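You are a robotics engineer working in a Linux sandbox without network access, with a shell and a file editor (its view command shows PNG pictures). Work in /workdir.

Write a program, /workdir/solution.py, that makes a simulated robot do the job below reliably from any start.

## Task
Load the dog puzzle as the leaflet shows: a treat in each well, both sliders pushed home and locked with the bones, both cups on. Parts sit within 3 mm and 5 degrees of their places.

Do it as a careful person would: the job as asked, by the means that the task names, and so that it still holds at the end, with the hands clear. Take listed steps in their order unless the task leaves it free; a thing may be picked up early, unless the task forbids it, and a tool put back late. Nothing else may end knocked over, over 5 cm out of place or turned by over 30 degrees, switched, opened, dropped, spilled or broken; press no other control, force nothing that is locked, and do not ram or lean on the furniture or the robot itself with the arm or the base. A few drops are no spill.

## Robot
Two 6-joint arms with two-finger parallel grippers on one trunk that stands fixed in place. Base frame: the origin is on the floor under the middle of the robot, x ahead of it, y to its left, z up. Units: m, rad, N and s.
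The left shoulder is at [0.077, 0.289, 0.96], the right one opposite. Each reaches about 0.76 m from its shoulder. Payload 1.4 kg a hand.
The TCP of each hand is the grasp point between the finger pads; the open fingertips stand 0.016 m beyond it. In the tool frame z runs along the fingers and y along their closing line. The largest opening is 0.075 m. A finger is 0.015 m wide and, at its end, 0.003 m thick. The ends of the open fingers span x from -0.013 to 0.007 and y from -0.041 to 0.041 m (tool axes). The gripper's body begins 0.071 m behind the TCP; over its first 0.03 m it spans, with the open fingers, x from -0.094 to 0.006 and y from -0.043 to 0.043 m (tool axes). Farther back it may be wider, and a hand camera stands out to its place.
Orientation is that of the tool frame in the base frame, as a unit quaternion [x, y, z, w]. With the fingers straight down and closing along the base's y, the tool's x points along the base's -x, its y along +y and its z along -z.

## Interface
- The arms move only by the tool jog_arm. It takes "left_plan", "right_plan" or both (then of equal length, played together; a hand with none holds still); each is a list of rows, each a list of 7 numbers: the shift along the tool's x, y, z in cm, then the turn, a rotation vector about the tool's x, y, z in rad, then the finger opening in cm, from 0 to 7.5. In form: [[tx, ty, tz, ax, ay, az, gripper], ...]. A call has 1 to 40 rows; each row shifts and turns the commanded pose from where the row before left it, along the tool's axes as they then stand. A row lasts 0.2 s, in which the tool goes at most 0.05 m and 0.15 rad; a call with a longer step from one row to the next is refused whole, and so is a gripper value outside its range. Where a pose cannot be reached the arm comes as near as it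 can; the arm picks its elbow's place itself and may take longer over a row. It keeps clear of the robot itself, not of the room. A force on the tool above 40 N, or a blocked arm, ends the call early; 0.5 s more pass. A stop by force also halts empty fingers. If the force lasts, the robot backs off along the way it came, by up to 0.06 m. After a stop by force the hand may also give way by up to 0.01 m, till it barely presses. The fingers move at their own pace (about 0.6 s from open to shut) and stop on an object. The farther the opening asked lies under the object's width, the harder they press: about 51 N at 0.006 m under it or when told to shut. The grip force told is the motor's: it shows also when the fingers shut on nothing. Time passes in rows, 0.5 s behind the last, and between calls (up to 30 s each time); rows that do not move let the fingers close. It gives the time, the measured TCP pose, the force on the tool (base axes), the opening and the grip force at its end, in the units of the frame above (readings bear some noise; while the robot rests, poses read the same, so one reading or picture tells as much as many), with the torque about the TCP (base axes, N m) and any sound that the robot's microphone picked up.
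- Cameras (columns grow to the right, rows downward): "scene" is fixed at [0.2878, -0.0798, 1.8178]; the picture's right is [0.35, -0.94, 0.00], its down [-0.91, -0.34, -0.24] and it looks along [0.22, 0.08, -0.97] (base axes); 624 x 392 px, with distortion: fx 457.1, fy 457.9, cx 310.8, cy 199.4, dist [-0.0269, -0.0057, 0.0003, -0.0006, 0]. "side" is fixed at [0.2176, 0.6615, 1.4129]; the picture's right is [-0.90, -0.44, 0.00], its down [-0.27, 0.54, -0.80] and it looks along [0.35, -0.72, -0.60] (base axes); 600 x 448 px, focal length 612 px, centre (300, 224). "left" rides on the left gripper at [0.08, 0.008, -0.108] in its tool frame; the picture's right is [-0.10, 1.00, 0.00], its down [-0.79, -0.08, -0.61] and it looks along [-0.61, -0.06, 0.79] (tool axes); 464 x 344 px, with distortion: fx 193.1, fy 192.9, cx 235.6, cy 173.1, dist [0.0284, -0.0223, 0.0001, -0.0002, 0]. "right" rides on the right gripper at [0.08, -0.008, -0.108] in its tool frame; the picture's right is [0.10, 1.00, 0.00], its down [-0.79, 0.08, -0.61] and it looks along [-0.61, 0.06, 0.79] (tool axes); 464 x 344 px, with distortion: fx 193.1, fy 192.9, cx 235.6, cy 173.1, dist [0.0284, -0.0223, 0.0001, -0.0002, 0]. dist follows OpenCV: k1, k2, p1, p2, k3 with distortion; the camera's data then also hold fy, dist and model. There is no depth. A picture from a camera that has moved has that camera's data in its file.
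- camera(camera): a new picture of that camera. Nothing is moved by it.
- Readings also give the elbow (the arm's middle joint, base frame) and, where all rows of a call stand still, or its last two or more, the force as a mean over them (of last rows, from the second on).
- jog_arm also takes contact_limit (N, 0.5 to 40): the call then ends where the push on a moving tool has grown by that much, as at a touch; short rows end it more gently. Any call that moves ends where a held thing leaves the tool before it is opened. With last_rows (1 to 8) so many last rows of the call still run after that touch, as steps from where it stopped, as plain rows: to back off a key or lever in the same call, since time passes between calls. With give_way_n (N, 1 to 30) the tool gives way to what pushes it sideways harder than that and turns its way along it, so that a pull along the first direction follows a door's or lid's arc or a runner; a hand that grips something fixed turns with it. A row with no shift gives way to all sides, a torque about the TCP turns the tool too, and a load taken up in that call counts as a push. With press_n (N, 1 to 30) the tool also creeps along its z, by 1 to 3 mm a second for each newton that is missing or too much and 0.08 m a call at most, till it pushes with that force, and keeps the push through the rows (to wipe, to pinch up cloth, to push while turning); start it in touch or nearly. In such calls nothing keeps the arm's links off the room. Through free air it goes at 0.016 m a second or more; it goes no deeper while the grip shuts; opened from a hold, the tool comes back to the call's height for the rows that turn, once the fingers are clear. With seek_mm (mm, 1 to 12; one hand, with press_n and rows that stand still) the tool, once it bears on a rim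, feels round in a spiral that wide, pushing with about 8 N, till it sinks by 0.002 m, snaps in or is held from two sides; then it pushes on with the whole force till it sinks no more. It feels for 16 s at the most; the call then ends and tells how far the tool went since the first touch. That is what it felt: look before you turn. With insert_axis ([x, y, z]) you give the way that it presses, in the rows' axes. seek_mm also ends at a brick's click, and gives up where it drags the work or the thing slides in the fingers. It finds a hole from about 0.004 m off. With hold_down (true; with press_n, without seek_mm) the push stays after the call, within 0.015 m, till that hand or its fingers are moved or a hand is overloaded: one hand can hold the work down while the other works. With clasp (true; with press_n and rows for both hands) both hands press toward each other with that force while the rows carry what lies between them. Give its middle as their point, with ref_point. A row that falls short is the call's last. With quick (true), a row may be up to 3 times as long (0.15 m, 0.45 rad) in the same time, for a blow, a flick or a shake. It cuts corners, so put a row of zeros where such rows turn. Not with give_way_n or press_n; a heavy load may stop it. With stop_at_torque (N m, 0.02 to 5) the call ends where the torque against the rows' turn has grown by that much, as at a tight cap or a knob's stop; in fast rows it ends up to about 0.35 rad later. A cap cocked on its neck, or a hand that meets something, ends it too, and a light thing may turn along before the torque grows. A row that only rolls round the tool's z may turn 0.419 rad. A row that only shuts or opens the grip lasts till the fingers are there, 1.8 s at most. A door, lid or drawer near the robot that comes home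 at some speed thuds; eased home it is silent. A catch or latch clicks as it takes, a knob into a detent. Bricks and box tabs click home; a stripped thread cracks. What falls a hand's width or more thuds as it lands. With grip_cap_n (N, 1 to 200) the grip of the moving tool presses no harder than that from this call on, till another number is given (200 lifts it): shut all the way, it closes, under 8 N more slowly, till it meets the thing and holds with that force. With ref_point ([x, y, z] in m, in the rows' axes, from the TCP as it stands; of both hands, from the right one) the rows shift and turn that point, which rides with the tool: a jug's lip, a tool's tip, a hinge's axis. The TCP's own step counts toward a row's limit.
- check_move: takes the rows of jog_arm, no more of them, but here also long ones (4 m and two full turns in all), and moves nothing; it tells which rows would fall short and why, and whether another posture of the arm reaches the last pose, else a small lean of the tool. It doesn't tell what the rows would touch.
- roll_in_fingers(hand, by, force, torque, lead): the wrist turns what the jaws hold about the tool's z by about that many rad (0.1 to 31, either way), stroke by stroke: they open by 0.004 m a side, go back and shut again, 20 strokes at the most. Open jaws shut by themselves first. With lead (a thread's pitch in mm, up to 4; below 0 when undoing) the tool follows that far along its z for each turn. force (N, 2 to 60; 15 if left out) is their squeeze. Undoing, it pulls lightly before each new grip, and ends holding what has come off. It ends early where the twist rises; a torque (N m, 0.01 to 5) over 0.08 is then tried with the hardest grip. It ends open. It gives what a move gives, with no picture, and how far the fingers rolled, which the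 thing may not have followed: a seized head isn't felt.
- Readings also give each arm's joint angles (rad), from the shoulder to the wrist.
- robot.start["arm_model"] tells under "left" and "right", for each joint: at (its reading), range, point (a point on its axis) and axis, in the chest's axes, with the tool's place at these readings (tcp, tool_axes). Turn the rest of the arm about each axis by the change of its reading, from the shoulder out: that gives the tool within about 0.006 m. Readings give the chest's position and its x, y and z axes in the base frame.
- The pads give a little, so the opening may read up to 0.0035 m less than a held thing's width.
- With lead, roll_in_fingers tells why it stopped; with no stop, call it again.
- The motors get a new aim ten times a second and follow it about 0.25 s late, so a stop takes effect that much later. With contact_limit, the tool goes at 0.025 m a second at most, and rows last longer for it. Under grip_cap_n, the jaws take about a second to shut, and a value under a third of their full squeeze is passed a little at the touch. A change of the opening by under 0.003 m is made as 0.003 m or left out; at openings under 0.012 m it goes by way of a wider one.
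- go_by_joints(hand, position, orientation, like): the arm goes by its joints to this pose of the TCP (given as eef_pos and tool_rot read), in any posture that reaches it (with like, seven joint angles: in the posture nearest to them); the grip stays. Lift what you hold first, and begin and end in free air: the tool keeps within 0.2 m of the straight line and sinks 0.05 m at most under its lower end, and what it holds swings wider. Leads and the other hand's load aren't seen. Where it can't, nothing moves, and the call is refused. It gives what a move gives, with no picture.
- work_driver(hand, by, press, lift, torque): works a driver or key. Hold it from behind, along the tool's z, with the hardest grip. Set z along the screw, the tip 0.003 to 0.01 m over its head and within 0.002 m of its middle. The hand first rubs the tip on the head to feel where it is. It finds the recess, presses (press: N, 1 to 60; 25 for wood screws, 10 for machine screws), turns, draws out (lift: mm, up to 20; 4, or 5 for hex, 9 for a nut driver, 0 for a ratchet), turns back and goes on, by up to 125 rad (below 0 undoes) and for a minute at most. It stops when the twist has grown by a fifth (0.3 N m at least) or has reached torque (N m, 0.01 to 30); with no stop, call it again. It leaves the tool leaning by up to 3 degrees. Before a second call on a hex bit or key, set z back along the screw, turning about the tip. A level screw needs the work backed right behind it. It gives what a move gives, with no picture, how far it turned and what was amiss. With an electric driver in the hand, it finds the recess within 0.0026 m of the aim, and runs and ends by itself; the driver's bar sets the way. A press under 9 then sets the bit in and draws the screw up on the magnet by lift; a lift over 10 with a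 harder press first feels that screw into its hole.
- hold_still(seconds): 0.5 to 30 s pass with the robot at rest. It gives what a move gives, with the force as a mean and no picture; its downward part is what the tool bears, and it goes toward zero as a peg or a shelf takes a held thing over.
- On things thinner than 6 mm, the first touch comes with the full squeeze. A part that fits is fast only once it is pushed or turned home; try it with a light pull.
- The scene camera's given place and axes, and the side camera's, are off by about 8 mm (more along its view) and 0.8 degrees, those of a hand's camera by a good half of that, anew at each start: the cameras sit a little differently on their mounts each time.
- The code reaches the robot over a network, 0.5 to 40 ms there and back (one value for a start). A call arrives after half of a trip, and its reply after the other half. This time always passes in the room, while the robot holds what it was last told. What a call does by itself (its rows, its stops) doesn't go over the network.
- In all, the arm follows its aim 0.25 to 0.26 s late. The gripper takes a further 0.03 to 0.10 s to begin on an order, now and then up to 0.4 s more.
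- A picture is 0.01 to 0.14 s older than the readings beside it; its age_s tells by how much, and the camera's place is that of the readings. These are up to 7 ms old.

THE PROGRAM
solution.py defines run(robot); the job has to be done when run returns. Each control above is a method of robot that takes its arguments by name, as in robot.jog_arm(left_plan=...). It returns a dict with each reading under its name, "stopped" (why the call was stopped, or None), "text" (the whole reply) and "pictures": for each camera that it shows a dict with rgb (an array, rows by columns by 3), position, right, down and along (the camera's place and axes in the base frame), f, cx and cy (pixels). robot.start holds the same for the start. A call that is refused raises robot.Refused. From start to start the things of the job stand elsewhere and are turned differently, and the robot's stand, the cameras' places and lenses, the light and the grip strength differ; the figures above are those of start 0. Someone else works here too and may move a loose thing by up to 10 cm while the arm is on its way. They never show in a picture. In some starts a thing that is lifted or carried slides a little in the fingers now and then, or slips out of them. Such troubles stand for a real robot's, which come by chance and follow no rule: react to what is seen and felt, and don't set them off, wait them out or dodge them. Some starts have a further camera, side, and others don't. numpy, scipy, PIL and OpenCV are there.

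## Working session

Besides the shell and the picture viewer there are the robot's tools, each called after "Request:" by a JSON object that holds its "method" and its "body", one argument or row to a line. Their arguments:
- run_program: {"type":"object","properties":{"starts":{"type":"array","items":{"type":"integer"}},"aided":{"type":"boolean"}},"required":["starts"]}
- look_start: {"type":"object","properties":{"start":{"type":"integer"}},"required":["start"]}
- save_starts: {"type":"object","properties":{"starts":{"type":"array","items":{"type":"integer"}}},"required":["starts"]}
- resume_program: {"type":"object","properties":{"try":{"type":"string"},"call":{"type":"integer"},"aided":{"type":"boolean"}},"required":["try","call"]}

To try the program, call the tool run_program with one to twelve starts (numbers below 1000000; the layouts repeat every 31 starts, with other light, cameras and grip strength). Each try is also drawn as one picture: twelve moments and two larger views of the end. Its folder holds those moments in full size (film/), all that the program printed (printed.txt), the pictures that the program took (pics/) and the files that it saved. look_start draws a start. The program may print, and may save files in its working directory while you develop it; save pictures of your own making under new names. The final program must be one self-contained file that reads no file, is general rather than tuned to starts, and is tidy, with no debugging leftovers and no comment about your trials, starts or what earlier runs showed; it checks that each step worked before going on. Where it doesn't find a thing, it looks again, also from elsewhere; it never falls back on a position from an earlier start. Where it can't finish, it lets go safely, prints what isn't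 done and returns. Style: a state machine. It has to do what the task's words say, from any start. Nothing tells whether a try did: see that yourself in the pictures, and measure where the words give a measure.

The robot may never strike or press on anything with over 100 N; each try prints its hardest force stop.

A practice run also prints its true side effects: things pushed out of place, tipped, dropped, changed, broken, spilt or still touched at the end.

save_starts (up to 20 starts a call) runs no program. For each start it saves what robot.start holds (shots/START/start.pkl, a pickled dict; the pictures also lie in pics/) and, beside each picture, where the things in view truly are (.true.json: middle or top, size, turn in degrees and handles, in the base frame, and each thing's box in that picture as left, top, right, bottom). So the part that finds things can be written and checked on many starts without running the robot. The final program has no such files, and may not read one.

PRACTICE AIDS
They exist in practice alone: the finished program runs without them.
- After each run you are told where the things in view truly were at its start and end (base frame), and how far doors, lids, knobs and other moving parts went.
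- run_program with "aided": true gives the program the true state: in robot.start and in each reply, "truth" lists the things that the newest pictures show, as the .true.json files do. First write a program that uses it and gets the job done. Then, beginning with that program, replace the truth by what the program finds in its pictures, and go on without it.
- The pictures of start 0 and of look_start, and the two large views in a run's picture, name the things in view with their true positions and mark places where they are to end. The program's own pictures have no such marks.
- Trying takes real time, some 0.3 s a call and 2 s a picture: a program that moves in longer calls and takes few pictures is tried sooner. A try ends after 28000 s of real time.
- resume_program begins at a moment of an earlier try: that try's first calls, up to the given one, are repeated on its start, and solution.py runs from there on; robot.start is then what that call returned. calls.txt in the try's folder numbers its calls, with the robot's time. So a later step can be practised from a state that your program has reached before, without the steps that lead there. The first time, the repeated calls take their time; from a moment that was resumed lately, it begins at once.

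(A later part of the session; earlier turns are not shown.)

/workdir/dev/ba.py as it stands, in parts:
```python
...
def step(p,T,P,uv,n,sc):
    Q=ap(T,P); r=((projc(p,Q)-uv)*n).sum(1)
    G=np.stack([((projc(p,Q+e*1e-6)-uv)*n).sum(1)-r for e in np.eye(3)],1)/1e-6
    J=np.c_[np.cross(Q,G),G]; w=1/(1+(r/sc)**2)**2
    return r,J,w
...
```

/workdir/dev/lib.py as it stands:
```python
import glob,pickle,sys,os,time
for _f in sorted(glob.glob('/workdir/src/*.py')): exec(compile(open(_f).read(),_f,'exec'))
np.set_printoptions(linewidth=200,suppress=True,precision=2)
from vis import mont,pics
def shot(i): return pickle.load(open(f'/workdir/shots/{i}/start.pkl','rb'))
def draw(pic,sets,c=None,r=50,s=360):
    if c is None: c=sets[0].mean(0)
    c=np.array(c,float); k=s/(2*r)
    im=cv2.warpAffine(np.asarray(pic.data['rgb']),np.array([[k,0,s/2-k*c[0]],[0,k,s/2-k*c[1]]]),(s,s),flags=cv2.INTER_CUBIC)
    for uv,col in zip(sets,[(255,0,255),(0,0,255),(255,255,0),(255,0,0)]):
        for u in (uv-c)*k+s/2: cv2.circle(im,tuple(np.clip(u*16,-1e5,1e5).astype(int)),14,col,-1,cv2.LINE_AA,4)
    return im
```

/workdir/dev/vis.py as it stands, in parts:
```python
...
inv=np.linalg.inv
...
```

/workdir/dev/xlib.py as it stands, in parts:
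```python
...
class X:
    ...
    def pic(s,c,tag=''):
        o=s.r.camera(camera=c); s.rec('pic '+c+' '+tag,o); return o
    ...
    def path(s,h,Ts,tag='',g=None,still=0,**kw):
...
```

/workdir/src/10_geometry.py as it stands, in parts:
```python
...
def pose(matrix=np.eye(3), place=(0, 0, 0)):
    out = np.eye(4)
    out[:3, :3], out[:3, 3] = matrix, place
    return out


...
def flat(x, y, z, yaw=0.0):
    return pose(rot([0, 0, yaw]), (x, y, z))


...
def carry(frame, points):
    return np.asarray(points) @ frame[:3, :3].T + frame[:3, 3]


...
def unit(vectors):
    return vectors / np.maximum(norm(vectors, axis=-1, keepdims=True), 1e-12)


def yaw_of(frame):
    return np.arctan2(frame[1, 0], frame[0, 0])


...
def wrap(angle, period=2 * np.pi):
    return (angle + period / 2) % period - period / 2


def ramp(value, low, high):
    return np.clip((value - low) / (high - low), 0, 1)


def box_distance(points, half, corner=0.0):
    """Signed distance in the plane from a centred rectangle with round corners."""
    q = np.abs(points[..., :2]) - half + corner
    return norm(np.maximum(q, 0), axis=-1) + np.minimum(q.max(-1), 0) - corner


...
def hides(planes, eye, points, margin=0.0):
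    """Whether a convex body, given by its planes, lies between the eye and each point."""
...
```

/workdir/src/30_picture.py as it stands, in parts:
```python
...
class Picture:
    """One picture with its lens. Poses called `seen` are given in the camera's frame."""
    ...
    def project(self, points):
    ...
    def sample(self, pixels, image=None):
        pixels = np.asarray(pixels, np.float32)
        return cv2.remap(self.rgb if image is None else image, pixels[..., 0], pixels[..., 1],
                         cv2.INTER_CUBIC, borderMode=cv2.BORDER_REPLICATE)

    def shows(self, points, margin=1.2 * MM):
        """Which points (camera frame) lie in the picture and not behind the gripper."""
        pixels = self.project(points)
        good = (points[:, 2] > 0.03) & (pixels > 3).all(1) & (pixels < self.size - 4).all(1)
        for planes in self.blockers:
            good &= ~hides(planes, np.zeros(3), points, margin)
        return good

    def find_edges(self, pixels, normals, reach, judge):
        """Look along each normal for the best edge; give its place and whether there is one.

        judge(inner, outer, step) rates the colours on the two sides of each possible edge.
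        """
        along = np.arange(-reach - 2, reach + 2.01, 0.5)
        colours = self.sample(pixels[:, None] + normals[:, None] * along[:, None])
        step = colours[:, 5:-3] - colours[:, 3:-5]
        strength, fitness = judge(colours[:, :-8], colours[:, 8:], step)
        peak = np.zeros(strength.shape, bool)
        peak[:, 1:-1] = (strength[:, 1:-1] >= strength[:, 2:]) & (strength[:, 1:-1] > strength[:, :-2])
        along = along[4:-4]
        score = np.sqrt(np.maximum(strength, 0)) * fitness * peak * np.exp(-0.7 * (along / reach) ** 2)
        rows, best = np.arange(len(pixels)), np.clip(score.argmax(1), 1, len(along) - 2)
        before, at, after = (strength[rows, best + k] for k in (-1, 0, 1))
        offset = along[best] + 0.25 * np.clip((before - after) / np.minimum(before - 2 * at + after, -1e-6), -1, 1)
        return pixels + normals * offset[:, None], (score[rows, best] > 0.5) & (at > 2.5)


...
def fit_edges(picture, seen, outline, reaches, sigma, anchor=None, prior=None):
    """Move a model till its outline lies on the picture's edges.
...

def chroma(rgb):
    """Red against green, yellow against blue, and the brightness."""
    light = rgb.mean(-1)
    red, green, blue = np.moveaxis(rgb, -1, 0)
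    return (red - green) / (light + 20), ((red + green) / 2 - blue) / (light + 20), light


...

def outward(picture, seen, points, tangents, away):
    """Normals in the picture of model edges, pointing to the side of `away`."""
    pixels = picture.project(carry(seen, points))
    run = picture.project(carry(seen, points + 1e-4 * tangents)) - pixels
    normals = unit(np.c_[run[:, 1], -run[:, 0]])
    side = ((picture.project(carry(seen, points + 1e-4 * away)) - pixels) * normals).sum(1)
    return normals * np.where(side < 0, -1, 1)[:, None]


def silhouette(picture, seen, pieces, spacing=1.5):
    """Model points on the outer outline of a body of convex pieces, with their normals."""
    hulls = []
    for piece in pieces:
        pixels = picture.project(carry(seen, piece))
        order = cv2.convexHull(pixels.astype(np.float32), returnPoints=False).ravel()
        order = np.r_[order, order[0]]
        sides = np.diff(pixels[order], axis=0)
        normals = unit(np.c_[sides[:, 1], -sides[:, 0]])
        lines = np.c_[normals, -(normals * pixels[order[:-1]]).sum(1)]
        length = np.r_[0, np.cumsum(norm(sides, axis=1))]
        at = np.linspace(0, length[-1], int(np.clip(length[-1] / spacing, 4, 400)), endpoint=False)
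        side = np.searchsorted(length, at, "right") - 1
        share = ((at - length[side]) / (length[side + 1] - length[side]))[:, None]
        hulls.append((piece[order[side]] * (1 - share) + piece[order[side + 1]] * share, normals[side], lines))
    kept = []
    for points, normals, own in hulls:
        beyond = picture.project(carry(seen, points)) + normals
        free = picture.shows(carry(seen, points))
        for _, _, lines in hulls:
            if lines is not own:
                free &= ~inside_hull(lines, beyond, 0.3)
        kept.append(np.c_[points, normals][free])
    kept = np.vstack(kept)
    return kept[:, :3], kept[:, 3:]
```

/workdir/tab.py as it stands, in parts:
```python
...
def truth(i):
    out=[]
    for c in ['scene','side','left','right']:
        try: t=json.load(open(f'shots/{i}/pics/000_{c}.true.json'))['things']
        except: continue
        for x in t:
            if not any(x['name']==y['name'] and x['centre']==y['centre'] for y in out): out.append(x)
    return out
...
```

View /workdir/v/a.png

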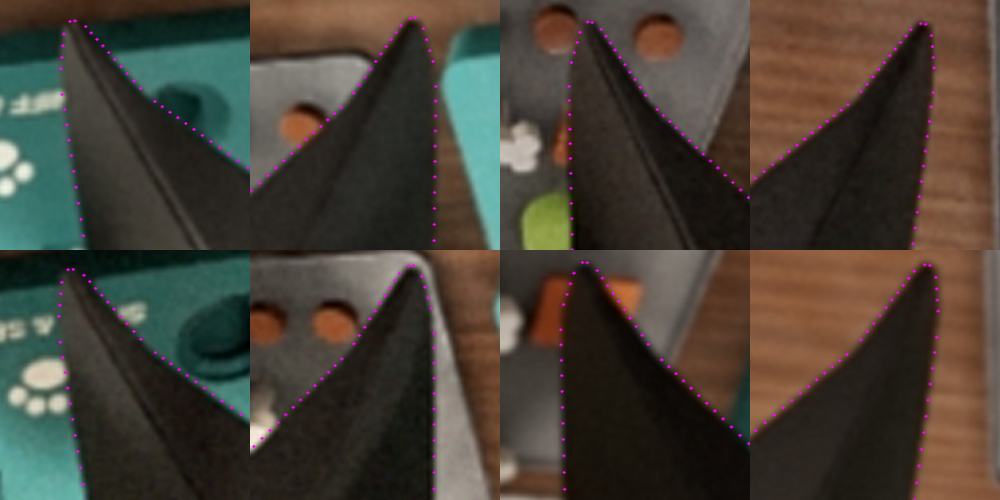

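```bash
cd /workdir
cat > src/20_shapes.py <<'E'


# ---------------------------------------------------------------- shapes (written in mm)

def arc(radius, z, x=0.0, y=0.0, count=32, start=0.0, end=2 * np.pi, stretch=1.0):
    """Points along a level arc, each followed by its outward direction."""
    turn = start + (np.arange(count) + 0.5) / count * (end - start)
    points = np.c_[x + radius * np.cos(turn), y + stretch * radius * np.sin(turn), np.full(count, z)]
    return np.c_[points * MM, unit(np.c_[np.cos(turn), np.sin(turn) / stretch, np.zeros(count)])]


def line(a, b, z, count):
    """Points along a level line, each followed by the direction to the line's right."""
    share = (np.arange(count)[:, None] + 1) / (count + 1)
    points = np.c_[np.multiply(a, 1 - share) + np.multiply(b, share), np.full(count, z)]
    return np.c_[points * MM, np.tile(unit(np.array([b[1] - a[1], a[0] - b[0], 0.0])), (count, 1))]


def mirrored(rows, axes="x"):
    for axis in axes:
        signs = np.ones(rows.shape[1])
        signs[["xy".index(axis), 3 + "xy".index(axis)]] = -1
        rows = np.vstack([rows, rows * signs])
    return rows


def turned(*profile, x=0.0, y=0.0, count=32):
    """The corners of a round body with the given (radius, height) profile."""
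    return np.vstack([arc(radius, z, x, y, count)[:, :3] for radius, z in profile])


def block(xs, ys, zs):
    return np.array([[x, y, z] for x in xs for y in ys for z in zs]) * MM


def planes_of(corners):
    return np.unique(ConvexHull(corners).equations.round(6), axis=0)


def chroma(rgb):
    """Red against green, yellow against blue, and the brightness."""
    light = rgb.mean(-1)
    red, green, blue = np.moveaxis(rgb, -1, 0)
    return (red - green) / (light + 20), ((red + green) / 2 - blue) / (light + 20), light


def like_board(rgb):
    a, b, _ = chroma(rgb)
    return ramp(-a, 0.08, 0.18) * ramp(-b, -0.18, -0.05)


def like_wood(rgb):
    a, b, _ = chroma(rgb)
    return ramp(a, 0.07, 0.12) * ramp(2.6 * a - b, -0.05, 0.05)


def like_metal(rgb):
    a, b, _ = chroma(rgb)
    return ramp(-np.abs(a), -0.16, -0.1) * ramp(-np.abs(b), -0.32, -0.22)


def like_cup(rgb):
    a, b, _ = chroma(rgb)
    return ramp(-a, -0.06, 0.04) * ramp(b, 0.18, 0.32)


def like_slider(rgb):
    a, b, light = chroma(rgb)
    return ramp(a * (light + 20), 35, 60) * ramp(b, 0.2, 0.35)


def like_treat(rgb):
    a, b, _ = chroma(rgb)
    return ramp(a, 0.04, 0.14) * ramp(b, -0.05, 0.08)


def like_bone(rgb):
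    a, b, light = chroma(rgb)
    return ramp(-np.abs(a - 0.02), -0.2, -0.11) * ramp(-np.abs(b - 0.08), -0.36, -0.24) * ramp(light, 35, 70)


class Kind:
    """A kind of part. Its frame stands on its foot, z up, x along its length."""

    def __init__(self, name, like, pieces, face, rims, use_silhouette, period, colour_weight):
        self.name, self.like, self.pieces = name, like, pieces
        self.face = face                        # the level outline by which it is searched for
        self.rims = np.vstack([face, *rims])    # all level edges that show from above
        self.use_silhouette = use_silhouette
        self.period = period                    # the turn after which it looks the same; 0: round
        self.colour_weight = colour_weight
        self.planes = [planes_of(piece) for piece in pieces]
        self.corners = np.vstack(pieces)
        self.height = self.corners[:, 2].max()
        self.radius = norm(self.corners[:, :2], axis=1).max()


QUARTERS = [(1, 1), (1, -1), (-1, 1), (-1, -1)]

TREAT = Kind("treat", like_treat, [turned((11.0, 0), (11.3, 6), (10.9, 12))],
             arc(10.9, 12, count=48), [], True, 0, 0.0)
SLIDER = Kind("slider", like_slider,
              [np.vstack([turned((4.5, 0), (4.5, 4.5), x=21 * i, y=17.4 * j, count=12) for i, j in QUARTERS]),
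               turned((8.4, 4.5), (8.4, 26))],
              mirrored(np.vstack([line((25.5, 0), (25.5, 17.4), 4.5, 12), line((21, 21.9), (0, 21.9), 4.5, 14),
                                  arc(4.5, 4.5, 21, 17.4, 4, 0, np.pi / 2)]), "xy"),
              [arc(8.2, 26)], False, np.pi, 0.5)
BONE = Kind("bone", like_bone,
            [turned((9.6, 0), (9.6, 30)), block((-15.8, 15.8), (-7.1, 7.1), (30, 42))]
            + [turned((6.5, 30), (6.5, 42), x=15.8 * i, y=5.3 * j, count=16) for i, j in QUARTERS],
            mirrored(np.vstack([line((9.5, 7.1), (0, 7.1), 42, 6), arc(6.5, 42, 15.8, 5.3, 16, -0.8, 2.7)]), "xy"),
            [], True, np.pi, 0.15)
CUP = Kind("cup", like_cup, [turned((26.1, 0), (24.6, 21.3), (10, 32), count=48), turned((9.4, 32), (9.4, 45))],
           arc(24.6, 21.3, count=64), [arc(9.2, 45)], True, 0, 0.7)

# The board's frame lies in the middle of its top, x along its length, the channels towards +y.
BOARD_HALF = np.array([148.0, 94.0]) * MM
BOARD_HEIGHT = 34 * MM
CHANNEL_Y, CHANNEL_FLOOR = 45.35, -10.0
ENTRY_X, LIP_X, END_X = 25.85, 83.7, 136.35
ENTRY_HALF, LIP_HALF = 22.35, 17.5
HOLE_X, WELL_X = 72.5, 110.5
SEAT_X, SEAT_Y, SEAT_RADIUS, SEAT_FLOOR = 86.65, -47.5, 26.6, -6.1
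TRAY_HALF = np.array([115.0, 125.0]) * MM
TRAY_FLOOR, TRAY_RIM = 4 * MM, 12 * MM
OUTER, RECESS, PAINT = range(3)


def board_edges():
    """Rows of: point, direction to the darker or outer side, sort of edge."""
    low, high = CHANNEL_Y - ENTRY_HALF, CHANNEL_Y + ENTRY_HALF
    near, far = CHANNEL_Y - LIP_HALF, CHANNEL_Y + LIP_HALF
    inward = np.array([1, 1, 1, -1, -1, -1])
    sorts = {
        OUTER: [line((131.3, 94), (0, 94), 0, 30), line((0, -94), (131.3, -94), 0, 30),
                line((148, -77.3), (148, 77.3), 0, 36), arc(16.7, 0, 131.3, 77.3, 5, 0, np.pi / 2),
                arc(16.7, 0, 131.3, -77.3, 5, -np.pi / 2, 0)],
        RECESS: [line((ENTRY_X, high), (LIP_X, high), 0, 20), line((LIP_X, low), (ENTRY_X, low), 0, 20),
                 line((LIP_X, far), (END_X, far), 0, 20), line((END_X, near), (LIP_X, near), 0, 20),
                 line((ENTRY_X, low), (ENTRY_X, high), 0, 16), line((END_X, far), (END_X, near), 0, 13),
                 arc(10.1, CHANNEL_FLOOR, HOLE_X, CHANNEL_Y, 24) * inward,
                 arc(16.45, CHANNEL_FLOOR, WELL_X, CHANNEL_Y, 32) * inward,
                 arc(SEAT_RADIUS, 0, SEAT_X, SEAT_Y, 60) * inward,
                 arc(17.5, SEAT_FLOOR, SEAT_X, SEAT_Y, 36) * inward],
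        PAINT: [arc(11.15, 0, 0, -42.35, 14, -np.pi / 2, np.pi / 2, stretch=0.81),
                arc(4.45, 0, 5.45, -21.65, 14, stretch=1.33), arc(4.45, 0, 14.4, -30.4, 14, stretch=1.33)]}
    return mirrored(np.vstack([np.c_[rows, np.full(len(rows), sort)] for sort in sorts for rows in sorts[sort]]))


BOARD_EDGES = board_edges()

# The hand, in the tool's frame.
FINGER_END = 16 * MM
CAMERA_MOUNT = {"left": pose(rot([-0.4962, -0.5480, 1.6017]), (0.080, 0.008, -0.108)),
                "right": pose(rot([-0.5332, -0.4840, 1.4157]), (0.080, -0.008, -0.108))}


def hand_pieces(opening):
    """Convex bodies that cover the fingers and the gripper at this opening."""
    gap = opening / MM / 2
    sections = [block((-8, 5), (gap, gap + 3.2), (16,)), block((-24, 4), (gap, gap + 8.5), (-6,)),
                block((-46, 4), (gap, gap + 20), (-31,)), block((-66, 5), (gap, gap + 38), (-55,))]
    finger = [np.vstack(pair) for pair in zip(sections, sections[1:])]
    body = block((-94, 8), (-gap - 42, gap + 42), (-55, -100))
    return finger + [piece * (1, -1, 1) for piece in finger] + [body]


def finger_outline(opening):
    """The fingertips' outline as the hand's camera sees it: points, tangents, outward directions."""
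    corners = np.array([[-36.2, 1.05, -20.6], [-8.4, 0.55, 15.4], [4.2, 0.55, 15.4],
                        [4.2, 3.3, 15.4], [1.7, 9.1, -6.6], [1.7, 19.0, -30.6]]) * MM
    rows = []
    for k, (count, away) in enumerate([(14, (0, -1, 0)), (4, (0, -1, 0)), (2, UP), (10, (0, 1, 0)), (14, (0, 1, 0))]):
        for point in np.linspace(corners[k], corners[k + 1], count + 2)[1:-1]:
            rows.append([point + (0, opening / 2, 0), unit(corners[k + 1] - corners[k]), away])
    rows = np.array(rows)
    return np.concatenate([rows, rows * (1, -1, 1)]).transpose(1, 0, 2)
E
python3 - <<'E'
s=open('/workdir/src/30_picture.py').read()
a=s.index("def chroma(rgb):"); b=s.index("def outward(")
s=s[:a]+s[b:]
s=s.replace('''    def shows(self, points, margin=1.2 * MM):
        """Which points (camera frame) lie in the picture and not behind the gripper."""
''','''    def shows(self, points, others=()):
        """Which points (camera frame) lie in the picture, behind neither the gripper nor other bodies."""
''').replace('''        for planes in self.blockers:
            good &= ~hides(planes, np.zeros(3), points, margin)
''','''        for planes in [*self.blockers, *others]:
            good[good] = ~hides(planes, np.zeros(3), points[good], 1.0 * MM)
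''').replace('''    def find_edges(self,''','''    def from_above(self, middle, half, z, cell):
        """The picture laid on the level plane at height z: colours, what is valid, and the places."""
        xs, ys = (np.arange(-round(h / cell), round(h / cell) + 1) * cell + m for m, h in zip(middle, half))
        places = np.stack(np.meshgrid(xs, ys, [z]), -1)[:, :, 0]
        points = carry(inv(self.camera), places)
        coarse = points[::3, ::3]
        valid = self.shows(coarse.reshape(-1, 3)).reshape(coarse.shape[:2])
        valid = cv2.erode(valid.astype(np.uint8), np.ones((2, 2))).repeat(3, 0).repeat(3, 1)
        return self.sample(self.project(points)), valid[:len(ys), :len(xs)] > 0, places

    def find_edges(self,''')
s=s.replace("def silhouette(picture, seen, pieces, spacing=1.5):","def silhouette(picture, seen, pieces, others=(), spacing=1.5):").replace("free = picture.shows(carry(seen, points))","free = picture.shows(carry(seen, points), others)")
open('/workdir/src/30_picture.py','w').write(s)
E
cat > src/40_finders.py <<'E'


# ---------------------------------------------------------------- finding the board, the fingers and the parts

def bodies(kind, seen):
    """The planes of a part's pieces in the camera's frame."""
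    return [planes @ inv(seen) for planes in kind.planes]


def fit_board(picture, seen, reaches, sigma, others=(), anchor=np.eye(4)):
    def outline(seen):
        points, away, sort = BOARD_EDGES[:, :3], BOARD_EDGES[:, 3:6], BOARD_EDGES[:, 6]
        eye = inv(seen)[:3, 3]
        through = (points + (eye - points) * points[:, 2:] / (points[:, 2:] - eye[2])) / MM
        x, y = np.abs(through[:, 0]), through[:, 1]
        in_channel = (x > ENTRY_X + 2) & (x < END_X - 2) & (
            np.abs(y - CHANNEL_Y) < np.where(x < LIP_X, ENTRY_HALF, LIP_HALF) - 2)
        keep = (points[:, 2] == 0) | in_channel | (np.hypot(x - SEAT_X, y - SEAT_Y) < SEAT_RADIUS - 2)
        keep &= picture.shows(carry(seen, points), others)
        points, away, sort = points[keep], away[keep], sort[keep, None]
        skyline = (sort == OUTER) & (((eye - points) * away).sum(1, keepdims=True) < 0)

        def judge(inner, outer, step):
            before, after = like_board(inner), like_board(outer)
            teal = step[..., 0] - step[..., 1:].mean(-1)
            fitness = np.where(sort == PAINT, after * (inner[..., 0] > 1.3 * outer[..., 0]),
                               before * np.where(skyline, 1 - after, after))
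            return np.where(skyline, teal, -step.mean(-1)), fitness

        return points, outward(picture, seen, points, np.cross(away, UP), away), judge

    return fit_edges(picture, seen, outline, reaches, sigma, anchor)


def fit_fingers(picture, seen, opening):
    points, tangents, away = finger_outline(opening)

    def judge(inner, outer, step):
        a, b, light = chroma(inner)
        dark_grey = ramp(-np.hypot(a, b), -0.32, -0.17) * ramp(-light, -120, -80)
        return norm(step, axis=-1), dark_grey * ramp(norm(outer - inner, axis=-1), 8, 25)

    def outline(seen):
        return points, outward(picture, seen, points, tangents, away), judge

    return fit_edges(picture, seen, outline, (14, 10, 7, 5, 3, 2), [0.4 * DEG] * 3 + [5 * MM] * 3)


def fit_part(picture, kind, seen, reaches, sigma, anchor=None, prior=None, others=()):
    def outline(seen):
        eye = inv(seen)[:3, 3]
        points, away = kind.rims[:, :3], kind.rims[:, 3:]
        keep = picture.shows(carry(seen, points), others) & (eye[2] > points[:, 2])
        for planes in kind.planes:
            keep &= ~hides(planes, eye, points + 0.6 * MM * (away + UP))
        if kind.use_silhouette:
            keep &= (unit(eye - points) * away).sum(1) > 0.15
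        points, away = points[keep], away[keep]
        normals = outward(picture, seen, points, np.cross(away, UP), away)
        contrast = np.full(len(points), 0.0 if kind.use_silhouette else 0.3)
        if kind.use_silhouette:
            more, more_normals = silhouette(picture, seen, kind.pieces, others)
            points, normals = np.vstack([points, more]), np.vstack([normals, more_normals])
            contrast = np.r_[contrast, np.full(len(more), 0.6)]

        def judge(inner, outer, step):
            return norm(step, axis=-1), kind.like(inner) * (1 - contrast[:, None] * kind.like(outer))

        return points, normals, judge

    return fit_edges(picture, seen, outline, reaches, sigma, anchor, prior)


def match_face(picture, kind, middle, half, floor, cell):
    """Rate every place round `middle` for an upright part. Gives the scores, the best yaws and the places."""
    rgb, valid, places = picture.from_above(middle, half, floor + kind.face[0, 2], cell)
    level = np.log(np.maximum(rgb, 0) + 25)
    gx, gy = (cv2.Sobel(level, cv2.CV_32F, *order) / 8 for order in ((1, 0), (0, 1)))
    energy = (gx * gx + gy * gy).sum(-1) + (18 * cell) ** 2 + 0.012 ** 2
    directions = [(gx * gx - gy * gy).sum(-1) / energy * valid, 2 * (gx * gy).sum(-1) / energy * valid]
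    colour = (kind.like(rgb) * valid).astype(np.float32)
    radius = int(kind.radius / cell + 6 * MM / cell) + 1
    grid = np.stack(np.meshgrid(*[np.arange(-radius, radius + 1)] * 2), -1)
    scores = []
    yaws = np.arange(0, kind.period, 10 * DEG) if kind.period else np.zeros(1)
    for yaw in yaws:
        points, away = (kind.face[:, k:k + 3] @ rot([0, 0, yaw]).T for k in (0, 3))
        offsets = grid[:, :, None] - points[:, :2] / cell
        near = np.prod(np.maximum(1 - np.abs(offsets), 0), -1) / len(points)
        angle = 2 * np.arctan2(away[:, 1], away[:, 0])
        edge = sum(cv2.filter2D(image, -1, (near @ wave(angle)).astype(np.float32))
                   for image, wave in zip(directions, (np.cos, np.sin)))
        nearest = norm(offsets, axis=-1).argmin(-1)
        beyond = ((grid * cell - points[nearest, :2]) * away[nearest, :2]).sum(-1)
        inner, outer = (cv2.filter2D(colour, -1, (zone / zone.sum()).astype(np.float32))
                        for zone in (beyond < -1.5 * MM, (beyond > 2 * MM) & (beyond < 6 * MM)))
        scores.append(ramp(inner, 0.2, 0.6) * ((1 - kind.colour_weight) * edge + kind.colour_weight * (inner - outer)))
    return np.max(scores, 0), yaws[np.argmax(scores, 0)], places


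def peaks(scores, yaws, places, floor, least, apart):
    """The best matches as (score, pose), no two nearer than `apart`."""
    scores, found = scores.copy(), []
    while scores.max() > least and len(found) < 8:
        best = np.unravel_index(scores.argmax(), scores.shape)
        found.append((float(scores[best]), flat(*places[best][:2], floor, yaws[best])))
        scores[norm(places - places[best], axis=-1) < apart] = 0
    return found


def match_rectangle(mask, valid, places, half, cell):
    """The pose of the rectangle that a mask fills best, and how well."""
    image = ((2 * mask - 1) * valid).astype(np.float32)
    radius = int(norm(half) / cell) + 6
    grid = np.stack(np.meshgrid(*[np.arange(-radius, radius + 1) * cell] * 2), -1)

    def rate(yaw):
        beyond = box_distance(grid @ rot([0, 0, yaw])[:2, :2], half, 15 * MM)
        inner, outer = (beyond < 0) & (beyond > -0.04), (beyond > 0) & (beyond < 0.012)
        scores = cv2.filter2D(image, -1, (0.7 * inner / inner.sum() - 0.3 * outer / outer.sum()).astype(np.float32))
        best = np.unravel_index(scores.argmax(), scores.shape)
        return float(scores[best]), yaw, tuple(places[best])

    _, yaw, _ = max(map(rate, np.arange(0, np.pi, 6 * DEG)))
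    score, yaw, place = max(map(rate, yaw + np.arange(-4, 5) * DEG))
    return score, flat(*place, yaw)


def search_board(picture, middle, half, sigma):
    """Find the board anywhere in a region, whichever way round it lies."""
    rgb, valid, places = picture.from_above(middle, half, TABLE_Z + BOARD_HEIGHT, 4 * MM)
    _, rough = match_rectangle(like_board(rgb), valid, places, BOARD_HALF, 4 * MM)
    guesses = [inv(picture.camera) @ rough @ flat(0, 0, 0, turn) for turn in (0, np.pi)]
    return max((fit_board(picture, seen, (6, 4, 3, 2), sigma, anchor=seen) for seen in guesses),
               key=lambda fit: fit.agree)
E
cat > dev/t1.py <<'E'
from lib import *
sys.path.insert(0,'..'); os.chdir('..')
from tab import truth
N={'liver treat':TREAT,'puzzle slider':SLIDER,'locking bone':BONE,'puzzle cup':CUP}
for i in range(31):
    t0=time.time(); pic=Picture(shot(i)['pictures']['scene']); T=truth(i)
    b=[t for t in T if t['name']=='dog puzzle board'][0]
    f=search_board(pic,(.52,.1),(.35,.55),[.5*DEG,.5*DEG,.1,.02,.02,.01]); B=pic.camera@f.seen
    s=f"{i} B {f.agree} {f.share:.2f} {((B[:3,3]-[*b['centre'][:2],.774])*1000).round()} {np.degrees(wrap(yaw_of(B)-b['yaw']*DEG)):.0f}"
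    rgb,valid,places=pic.from_above((.52,-.1),(.35,.45),.748,.004); sc,Tr=match_rectangle(like_metal(rgb),valid,places,TRAY_HALF,.004)
    t=[t for t in T if 'tray' in t['name']][0]; off=Tr[:2,3]-t['centre'][:2]; s+=f" T {sc:.2f} {(off*1000).round()} {np.degrees(wrap(yaw_of(Tr),np.pi)):.0f}"
    for n,k in N.items():
        pk=peaks(*match_face(pic,k,(.51,-.13),(.26,.25),.742,.0015),.742,.2,.02)
        tr=[np.array(t['centre'][:2])+off for t in T if t['name']==n]
        good=[max([sc for sc,P in pk if norm(P[:2,3]-c)<.012],default=0) for c in tr]
        bad=[(sc,P[:2,3]) for sc,P in pk if min(norm(P[:2,3]-c) for c in tr)>=.012][:1]
        s+=f" |{k.name[0]} {min(good):.2f}"+''.join(f" x{sc:.2f}({p[0]:.2f},{p[1]:.2f})" for sc,p in bad)
    print(s,f'{time.time()-t0:.1f}s')
E
cd dev; python3 t1.py
```

```text
0 B 594 0.74 [ 2.  5. 25.] 1 T 0.68 [13. 10.] 0 |t 0.75 x0.70(0.56,-0.05) |s 0.94 x0.30(0.56,-0.07) |b 0.77 x0.44(0.74,-0.06) |c 0.71 x0.39(0.72,-0.19) 1.8s
1 B 477 0.59 [-10.  16.   5.] 1 T 0.67 [-5. 22.] 0 |t 0.65 x0.65(0.76,-0.02) |s 0.94 x0.31(0.49,-0.02) |b 0.75 x0.45(0.67,-0.11) |c 0.67 x0.41(0.63,-0.17) 1.8s
2 B 380 0.47 [-7. -0. 19.] -0 T 0.76 [-1.  6.] 0 |t 0.64 x0.73(0.74,-0.01) |s 0.94 x0.33(0.50,-0.07) |b 0.75 x0.42(0.66,-0.04) |c 0.69 x0.35(0.55,-0.09) 1.8s
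3 B 558 0.70 [-12.   3.  11.] 1 T 0.71 [-5.  6.] 0 |t 0.75 x0.76(0.49,-0.06) |s 0.80 x0.37(0.49,-0.21) |b 0.73 x0.49(0.36,-0.25) |c 0.67 x0.43(0.64,-0.18) 1.9s
4 B 432 0.54 [-12.  -3.  11.] 1 T 0.78 [-5.  4.] 1 |t 0.84 x0.70(0.72,-0.07) |s 0.96 x0.33(0.50,-0.12) |b 0.77 x0.41(0.64,0.02) |c 0.70 x0.38(0.55,-0.14) 2.1s
5 B 578 0.72 [ -1. -10.  20.] -0 T 0.69 [7. 0.] 0 |t 0.70 x0.72(0.76,0.00) |s 0.94 x0.36(0.49,0.01) |b 0.72 x0.38(0.68,-0.04) |c 0.70 x0.42(0.66,-0.16) 2.0s
6 B 539 0.67 [  8. -12.   4.] -0 T 0.70 [  7. -10.] 0 |t 0.61 x0.64(0.51,-0.22) |s 0.96 x0.32(0.50,-0.23) |b 0.76 x0.43(0.74,-0.35) |c 0.70 x0.40(0.56,-0.19) 2.0s
7 B 536 0.67 [-0. -8. 21.] -1 T 0.71 [ 3. -2.] -1 |t 0.72 x0.69(0.50,-0.06) |s 0.96 x0.36(0.50,-0.18) |b 0.77 x0.43(0.70,-0.13) |c 0.74 x0.29(0.56,-0.15) 1.9s
8 B 646 0.80 [-0. -2. 21.] 0 T 0.70 [3. 0.] -1 |t 0.78 x0.78(0.50,-0.11) |s 0.95 x0.34(0.50,-0.27) |b 0.80 x0.45(0.69,-0.17) |c 0.64 x0.40(0.55,-0.24) 1.9s
9 B 501 0.62 [14. 13. 16.] 1 T 0.67 [23. 14.] 1 |t 0.00 x0.71(0.53,-0.15) |s 0.76 x0.28(0.52,-0.26) |b 0.81 x0.44(0.43,-0.29) |c 0.70 x0.42(0.67,-0.28) 1.9s
10 B 308 0.38 [ 5. -4.  2.] 0 T 0.77 [7. 2.] 0 |t 0.64 x0.72(0.75,0.04) |s 0.94 x0.34(0.50,0.02) |b 0.77 x0.43(0.66,0.04) |c 0.67 x0.31(0.57,0.04) 1.9s
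11 B 614 0.77 [-10.  -4.  14.] -0 T 0.72 [-9.  2.] 0 |t 0.67 x0.72(0.74,-0.08) |s 0.97 x0.33(0.49,-0.22) |b 0.75 x0.40(0.73,-0.35) |c 0.62 x0.32(0.66,-0.22) 1.9s
12 B 743 0.92 [-18. -10.  35.] -0 T 0.58 [-21. -34.] -88 |t 0.00 x0.89(0.38,-0.24) |s 0.30 x0.91(0.48,-0.22) |b 0.00 x0.75(0.50,-0.15) |c 0.00 x0.82(0.54,-0.08) 1.7s
13 B 567 0.71 [-5. -2. -7.] 1 T 0.73 [-9.  2.] 0 |t 0.76 x0.68(0.73,-0.11) |s 0.96 x0.36(0.49,-0.04) |b 0.73 x0.42(0.67,-0.14) |c 0.71 x0.29(0.57,-0.06) 1.6s
14 B 779 0.97 [-20.  -7.  11.] 0 T 0.66 [-15.  -8.] 0 |t 0.79 x0.67(0.53,-0.12) |s 0.92 x0.32(0.53,-0.28) |b 0.81 x0.44(0.72,-0.12) |c 0.67 x0.41(0.59,-0.23) 1.6s
15 B 492 0.61 [-4. -2.  8.] -0 T 0.71 [-1. -2.] 0 |t 0.70 x0.74(0.74,-0.03) |s 0.93 x0.33(0.51,-0.13) |b 0.77 x0.46(0.65,-0.14) |c 0.59 x0.48(0.56,-0.28) 1.7s
16 B 496 0.62 [-12. -19.  25.] -0 T 0.55 [-333.  428.] -62 |t 0.00 x0.82(0.41,-0.04) |s 0.00 x0.89(0.50,-0.17) |b 0.00 x0.83(0.68,-0.16) |c 0.00 x0.65(0.58,-0.14) 1.7s
17 B 636 0.79 [ 4.  1. 22.] 0 T 0.52 [11. -2.] 2 |t 0.80 x0.73(0.75,0.02) |s 0.22 x0.48(0.51,0.03) |b 0.81 x0.49(0.75,-0.23) |c 0.69 x0.38(0.58,-0.10) 1.7s
18 B 506 0.63 [-13. -27.  22.] 1 T 0.50 [-21.  62.] 30 |t 0.00 x0.85(0.43,-0.03) |s 0.00 x0.95(0.49,0.01) |b 0.00 x0.77(0.63,-0.02) |c 0.00 x0.67(0.67,-0.12) 1.7s
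19 B 735 0.91 [15.  7. 20.] 1 T 0.69 [15. 10.] 1 |t 0.59 x0.71(0.71,-0.16) |s 0.42 x0.32(0.51,-0.03) |b 0.65 x0.44(0.61,-0.01) |c 0.84 x0.24(0.60,-0.16) 1.6s
20 B 712 0.88 [-5.  1. 25.] -0 T 0.74 [-11.  -2.] 0 |t 0.54 x0.76(0.54,-0.04) |s 0.88 x0.34(0.54,-0.22) |b 0.43 x0.42(0.70,-0.11) |c 0.76 x0.30(0.60,-0.09) 1.6s
21 B 432 0.54 [  9. -13.   7.] -0 T 0.58 [ 15. -12.] 0 |t 0.77 x0.80(0.50,-0.01) |s 0.97 x0.31(0.52,-0.02) |b 0.77 x0.45(0.69,-0.01) |c 0.72 x0.35(0.58,-0.01) 1.7s
22 B 706 0.87 [  3. -20.  17.] -1 T 0.62 [ -1. -26.] -2 |t 0.54 x0.70(0.50,-0.09) |s 0.90 x0.29(0.50,-0.07) |b 0.74 x0.63(0.25,-0.28) |c 0.62 x0.31(0.60,-0.23) 1.6s
23 B 626 0.78 [-2. 11. 23.] 2 T 0.56 [15.  8.] 2 |t 0.80 x0.71(0.75,-0.12) |s 0.94 x0.35(0.50,-0.11) |b 0.77 x0.46(0.66,-0.10) |c 0.64 x0.38(0.59,-0.19) 1.6s
24 B 374 0.46 [ 1.  5. 20.] -0 T 0.76 [3. 6.] -1 |t 0.80 x0.73(0.73,-0.07) |s 0.96 x0.33(0.50,-0.08) |b 0.77 x0.45(0.65,-0.06) |c 0.71 x0.31(0.56,-0.15) 1.6s
25 B 559 0.69 [-0.  2. 10.] -0 T 0.58 [3. 6.] -1 |t 0.65 x0.74(0.50,-0.06) |s 0.96 x0.31(0.50,-0.22) |b 0.79 x0.47(0.37,-0.38) |c 0.70 x0.38(0.56,-0.17) 1.7s
26 B 449 0.56 [-13.  -5.  16.] -0 T 0.56 [-11.  -6.] -1 |t 0.66 x0.73(0.55,-0.17) |s 0.91 x0.31(0.54,-0.19) |b 0.75 x0.48(0.72,-0.13) |c 0.56 x0.46(0.62,-0.31) 1.7s
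27 B 672 0.84 [-2.  2. 21.] 1 T 0.60 [ 7. -4.] 2 |t 0.79 x0.72(0.75,-0.15) |s 0.53 x0.30(0.51,-0.23) |b 0.82 x0.44(0.66,-0.23) |c 0.67 x0.35(0.56,-0.23) 1.7s
28 B 549 0.68 [2. 4. 7.] 0 T 0.68 [ 3. 10.] 0 |t 0.74 x0.70(0.76,0.03) |s 0.94 x0.33(0.50,-0.21) |b 0.77 x0.47(0.69,-0.08) |c 0.64 x0.30(0.56,-0.05) 1.7s
29 B 422 0.53 [-9.  8. 29.] 1 T 0.58 [-97. 278.] 1 |t 0.00 x0.94(0.37,-0.14) |s 0.00 x0.95(0.50,-0.05) |b 0.00 x0.82(0.66,-0.17) |c 0.00 x0.69(0.58,-0.06) 1.7s
30 B 681 0.85 [-3. -5. 12.] 0 T 0.53 [ -41. -218.] -7 |t 0.00 x0.86(0.41,-0.21) |s 0.00 x0.97(0.50,-0.17) |b 0.00 x0.81(0.68,-0.30) |c 0.00 x0.71(0.57,-0.20) 1.7s
```

```bash
cd /workdir; ls -la . src dev runs; wc -l src/*.py
```

```text
.:
total 52
drwxr-xr-x  9 agent agent 4096 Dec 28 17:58 .
drwxr-xr-x 22 root  root  4096 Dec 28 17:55 ..
drwxr-xr-x  2 agent agent 4096 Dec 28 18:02 dev
drwxr-xr-x  2 agent agent 4096 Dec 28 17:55 pics
drwxr-xr-x  7 agent agent 4096 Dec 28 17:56 runs
drwxr-xr-x 33 agent agent 4096 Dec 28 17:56 shots
-rw-r--r--  1 agent agent 5370 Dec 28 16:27 solution.py
drwxr-xr-x  2 agent agent 4096 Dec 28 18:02 src
drwxr-xr-x  3 agent agent 4096 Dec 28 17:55 start0
-rw-r--r--  1 agent agent 1340 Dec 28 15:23 tab.py
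drwxr-xr-x  2 agent agent 4096 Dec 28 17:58 v

dev:
total 80
drwxr-xr-x 2 agent agent 4096 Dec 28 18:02 .
drwxr-xr-x 9 agent agent 4096 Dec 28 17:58 ..
-rw-r--r-- 1 agent agent 1261 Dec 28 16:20 a1.py
-rw-r--r-- 1 agent agent  926 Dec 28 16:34 a2.py
-rw-r--r-- 1 agent agent  830 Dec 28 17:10 a3.py
-rw-r--r-- 1 agent agent 2432 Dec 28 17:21 a4.py
-rw-r--r-- 1 agent agent 2128 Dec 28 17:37 a5.py
-rw-r--r-- 1 agent agent  572 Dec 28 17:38 a6.py
-rw-r--r-- 1 agent agent  676 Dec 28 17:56 a7.py
-rw-r--r-- 1 agent agent 4058 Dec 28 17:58 a8.py
-rw-r--r-- 1 agent agent 2939 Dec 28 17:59 a9.py
-rw-r--r-- 1 agent agent 5411 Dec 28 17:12 ba.py
-rw-r--r-- 1 agent agent 1650 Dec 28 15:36 e1.py
-rw-r--r-- 1 agent agent 1527 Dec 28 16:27 e2.py
-rw-r--r-- 1 agent agent 1283 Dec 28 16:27 kin.py
-rw-r--r-- 1 agent agent  720 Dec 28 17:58 lib.py
-rw-r--r-- 1 agent agent 1335 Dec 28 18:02 t1.py
-rw-r--r-- 1 agent agent 1558 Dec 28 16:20 vis.py
-rw-r--r-- 1 agent agent 2560 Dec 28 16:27 xlib.py

runs:
total 28
drwxr-xr-x 7 agent agent 4096 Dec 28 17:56 .
drwxr-xr-x 9 agent agent 4096 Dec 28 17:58 ..
drwxr-xr-x 3 agent agent 4096 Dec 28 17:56 003_start8
drwxr-xr-x 2 agent agent 4096 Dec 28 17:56 004_start8
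drwxr-xr-x 2 agent agent 4096 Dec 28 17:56 005_start15
drwxr-xr-x 2 agent agent 4096 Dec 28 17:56 005_start8
drwxr-xr-x 2 agent agent 4096 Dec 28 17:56 005_start9

src:
total 36
drwxr-xr-x 2 agent agent 4096 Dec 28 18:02 .
drwxr-xr-x 9 agent agent 4096 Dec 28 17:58 ..
-rw-r--r-- 1 agent agent 2404 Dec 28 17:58 10_geometry.py
-rw-r--r-- 1 agent agent 8029 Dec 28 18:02 20_shapes.py
-rw-r--r-- 1 agent agent 7704 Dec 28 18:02 30_picture.py
-rw-r--r-- 1 agent agent 7092 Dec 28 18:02 40_finders.py
   95 src/10_geometry.py
  177 src/20_shapes.py
  147 src/30_picture.py
  135 src/40_finders.py
  554 total
```

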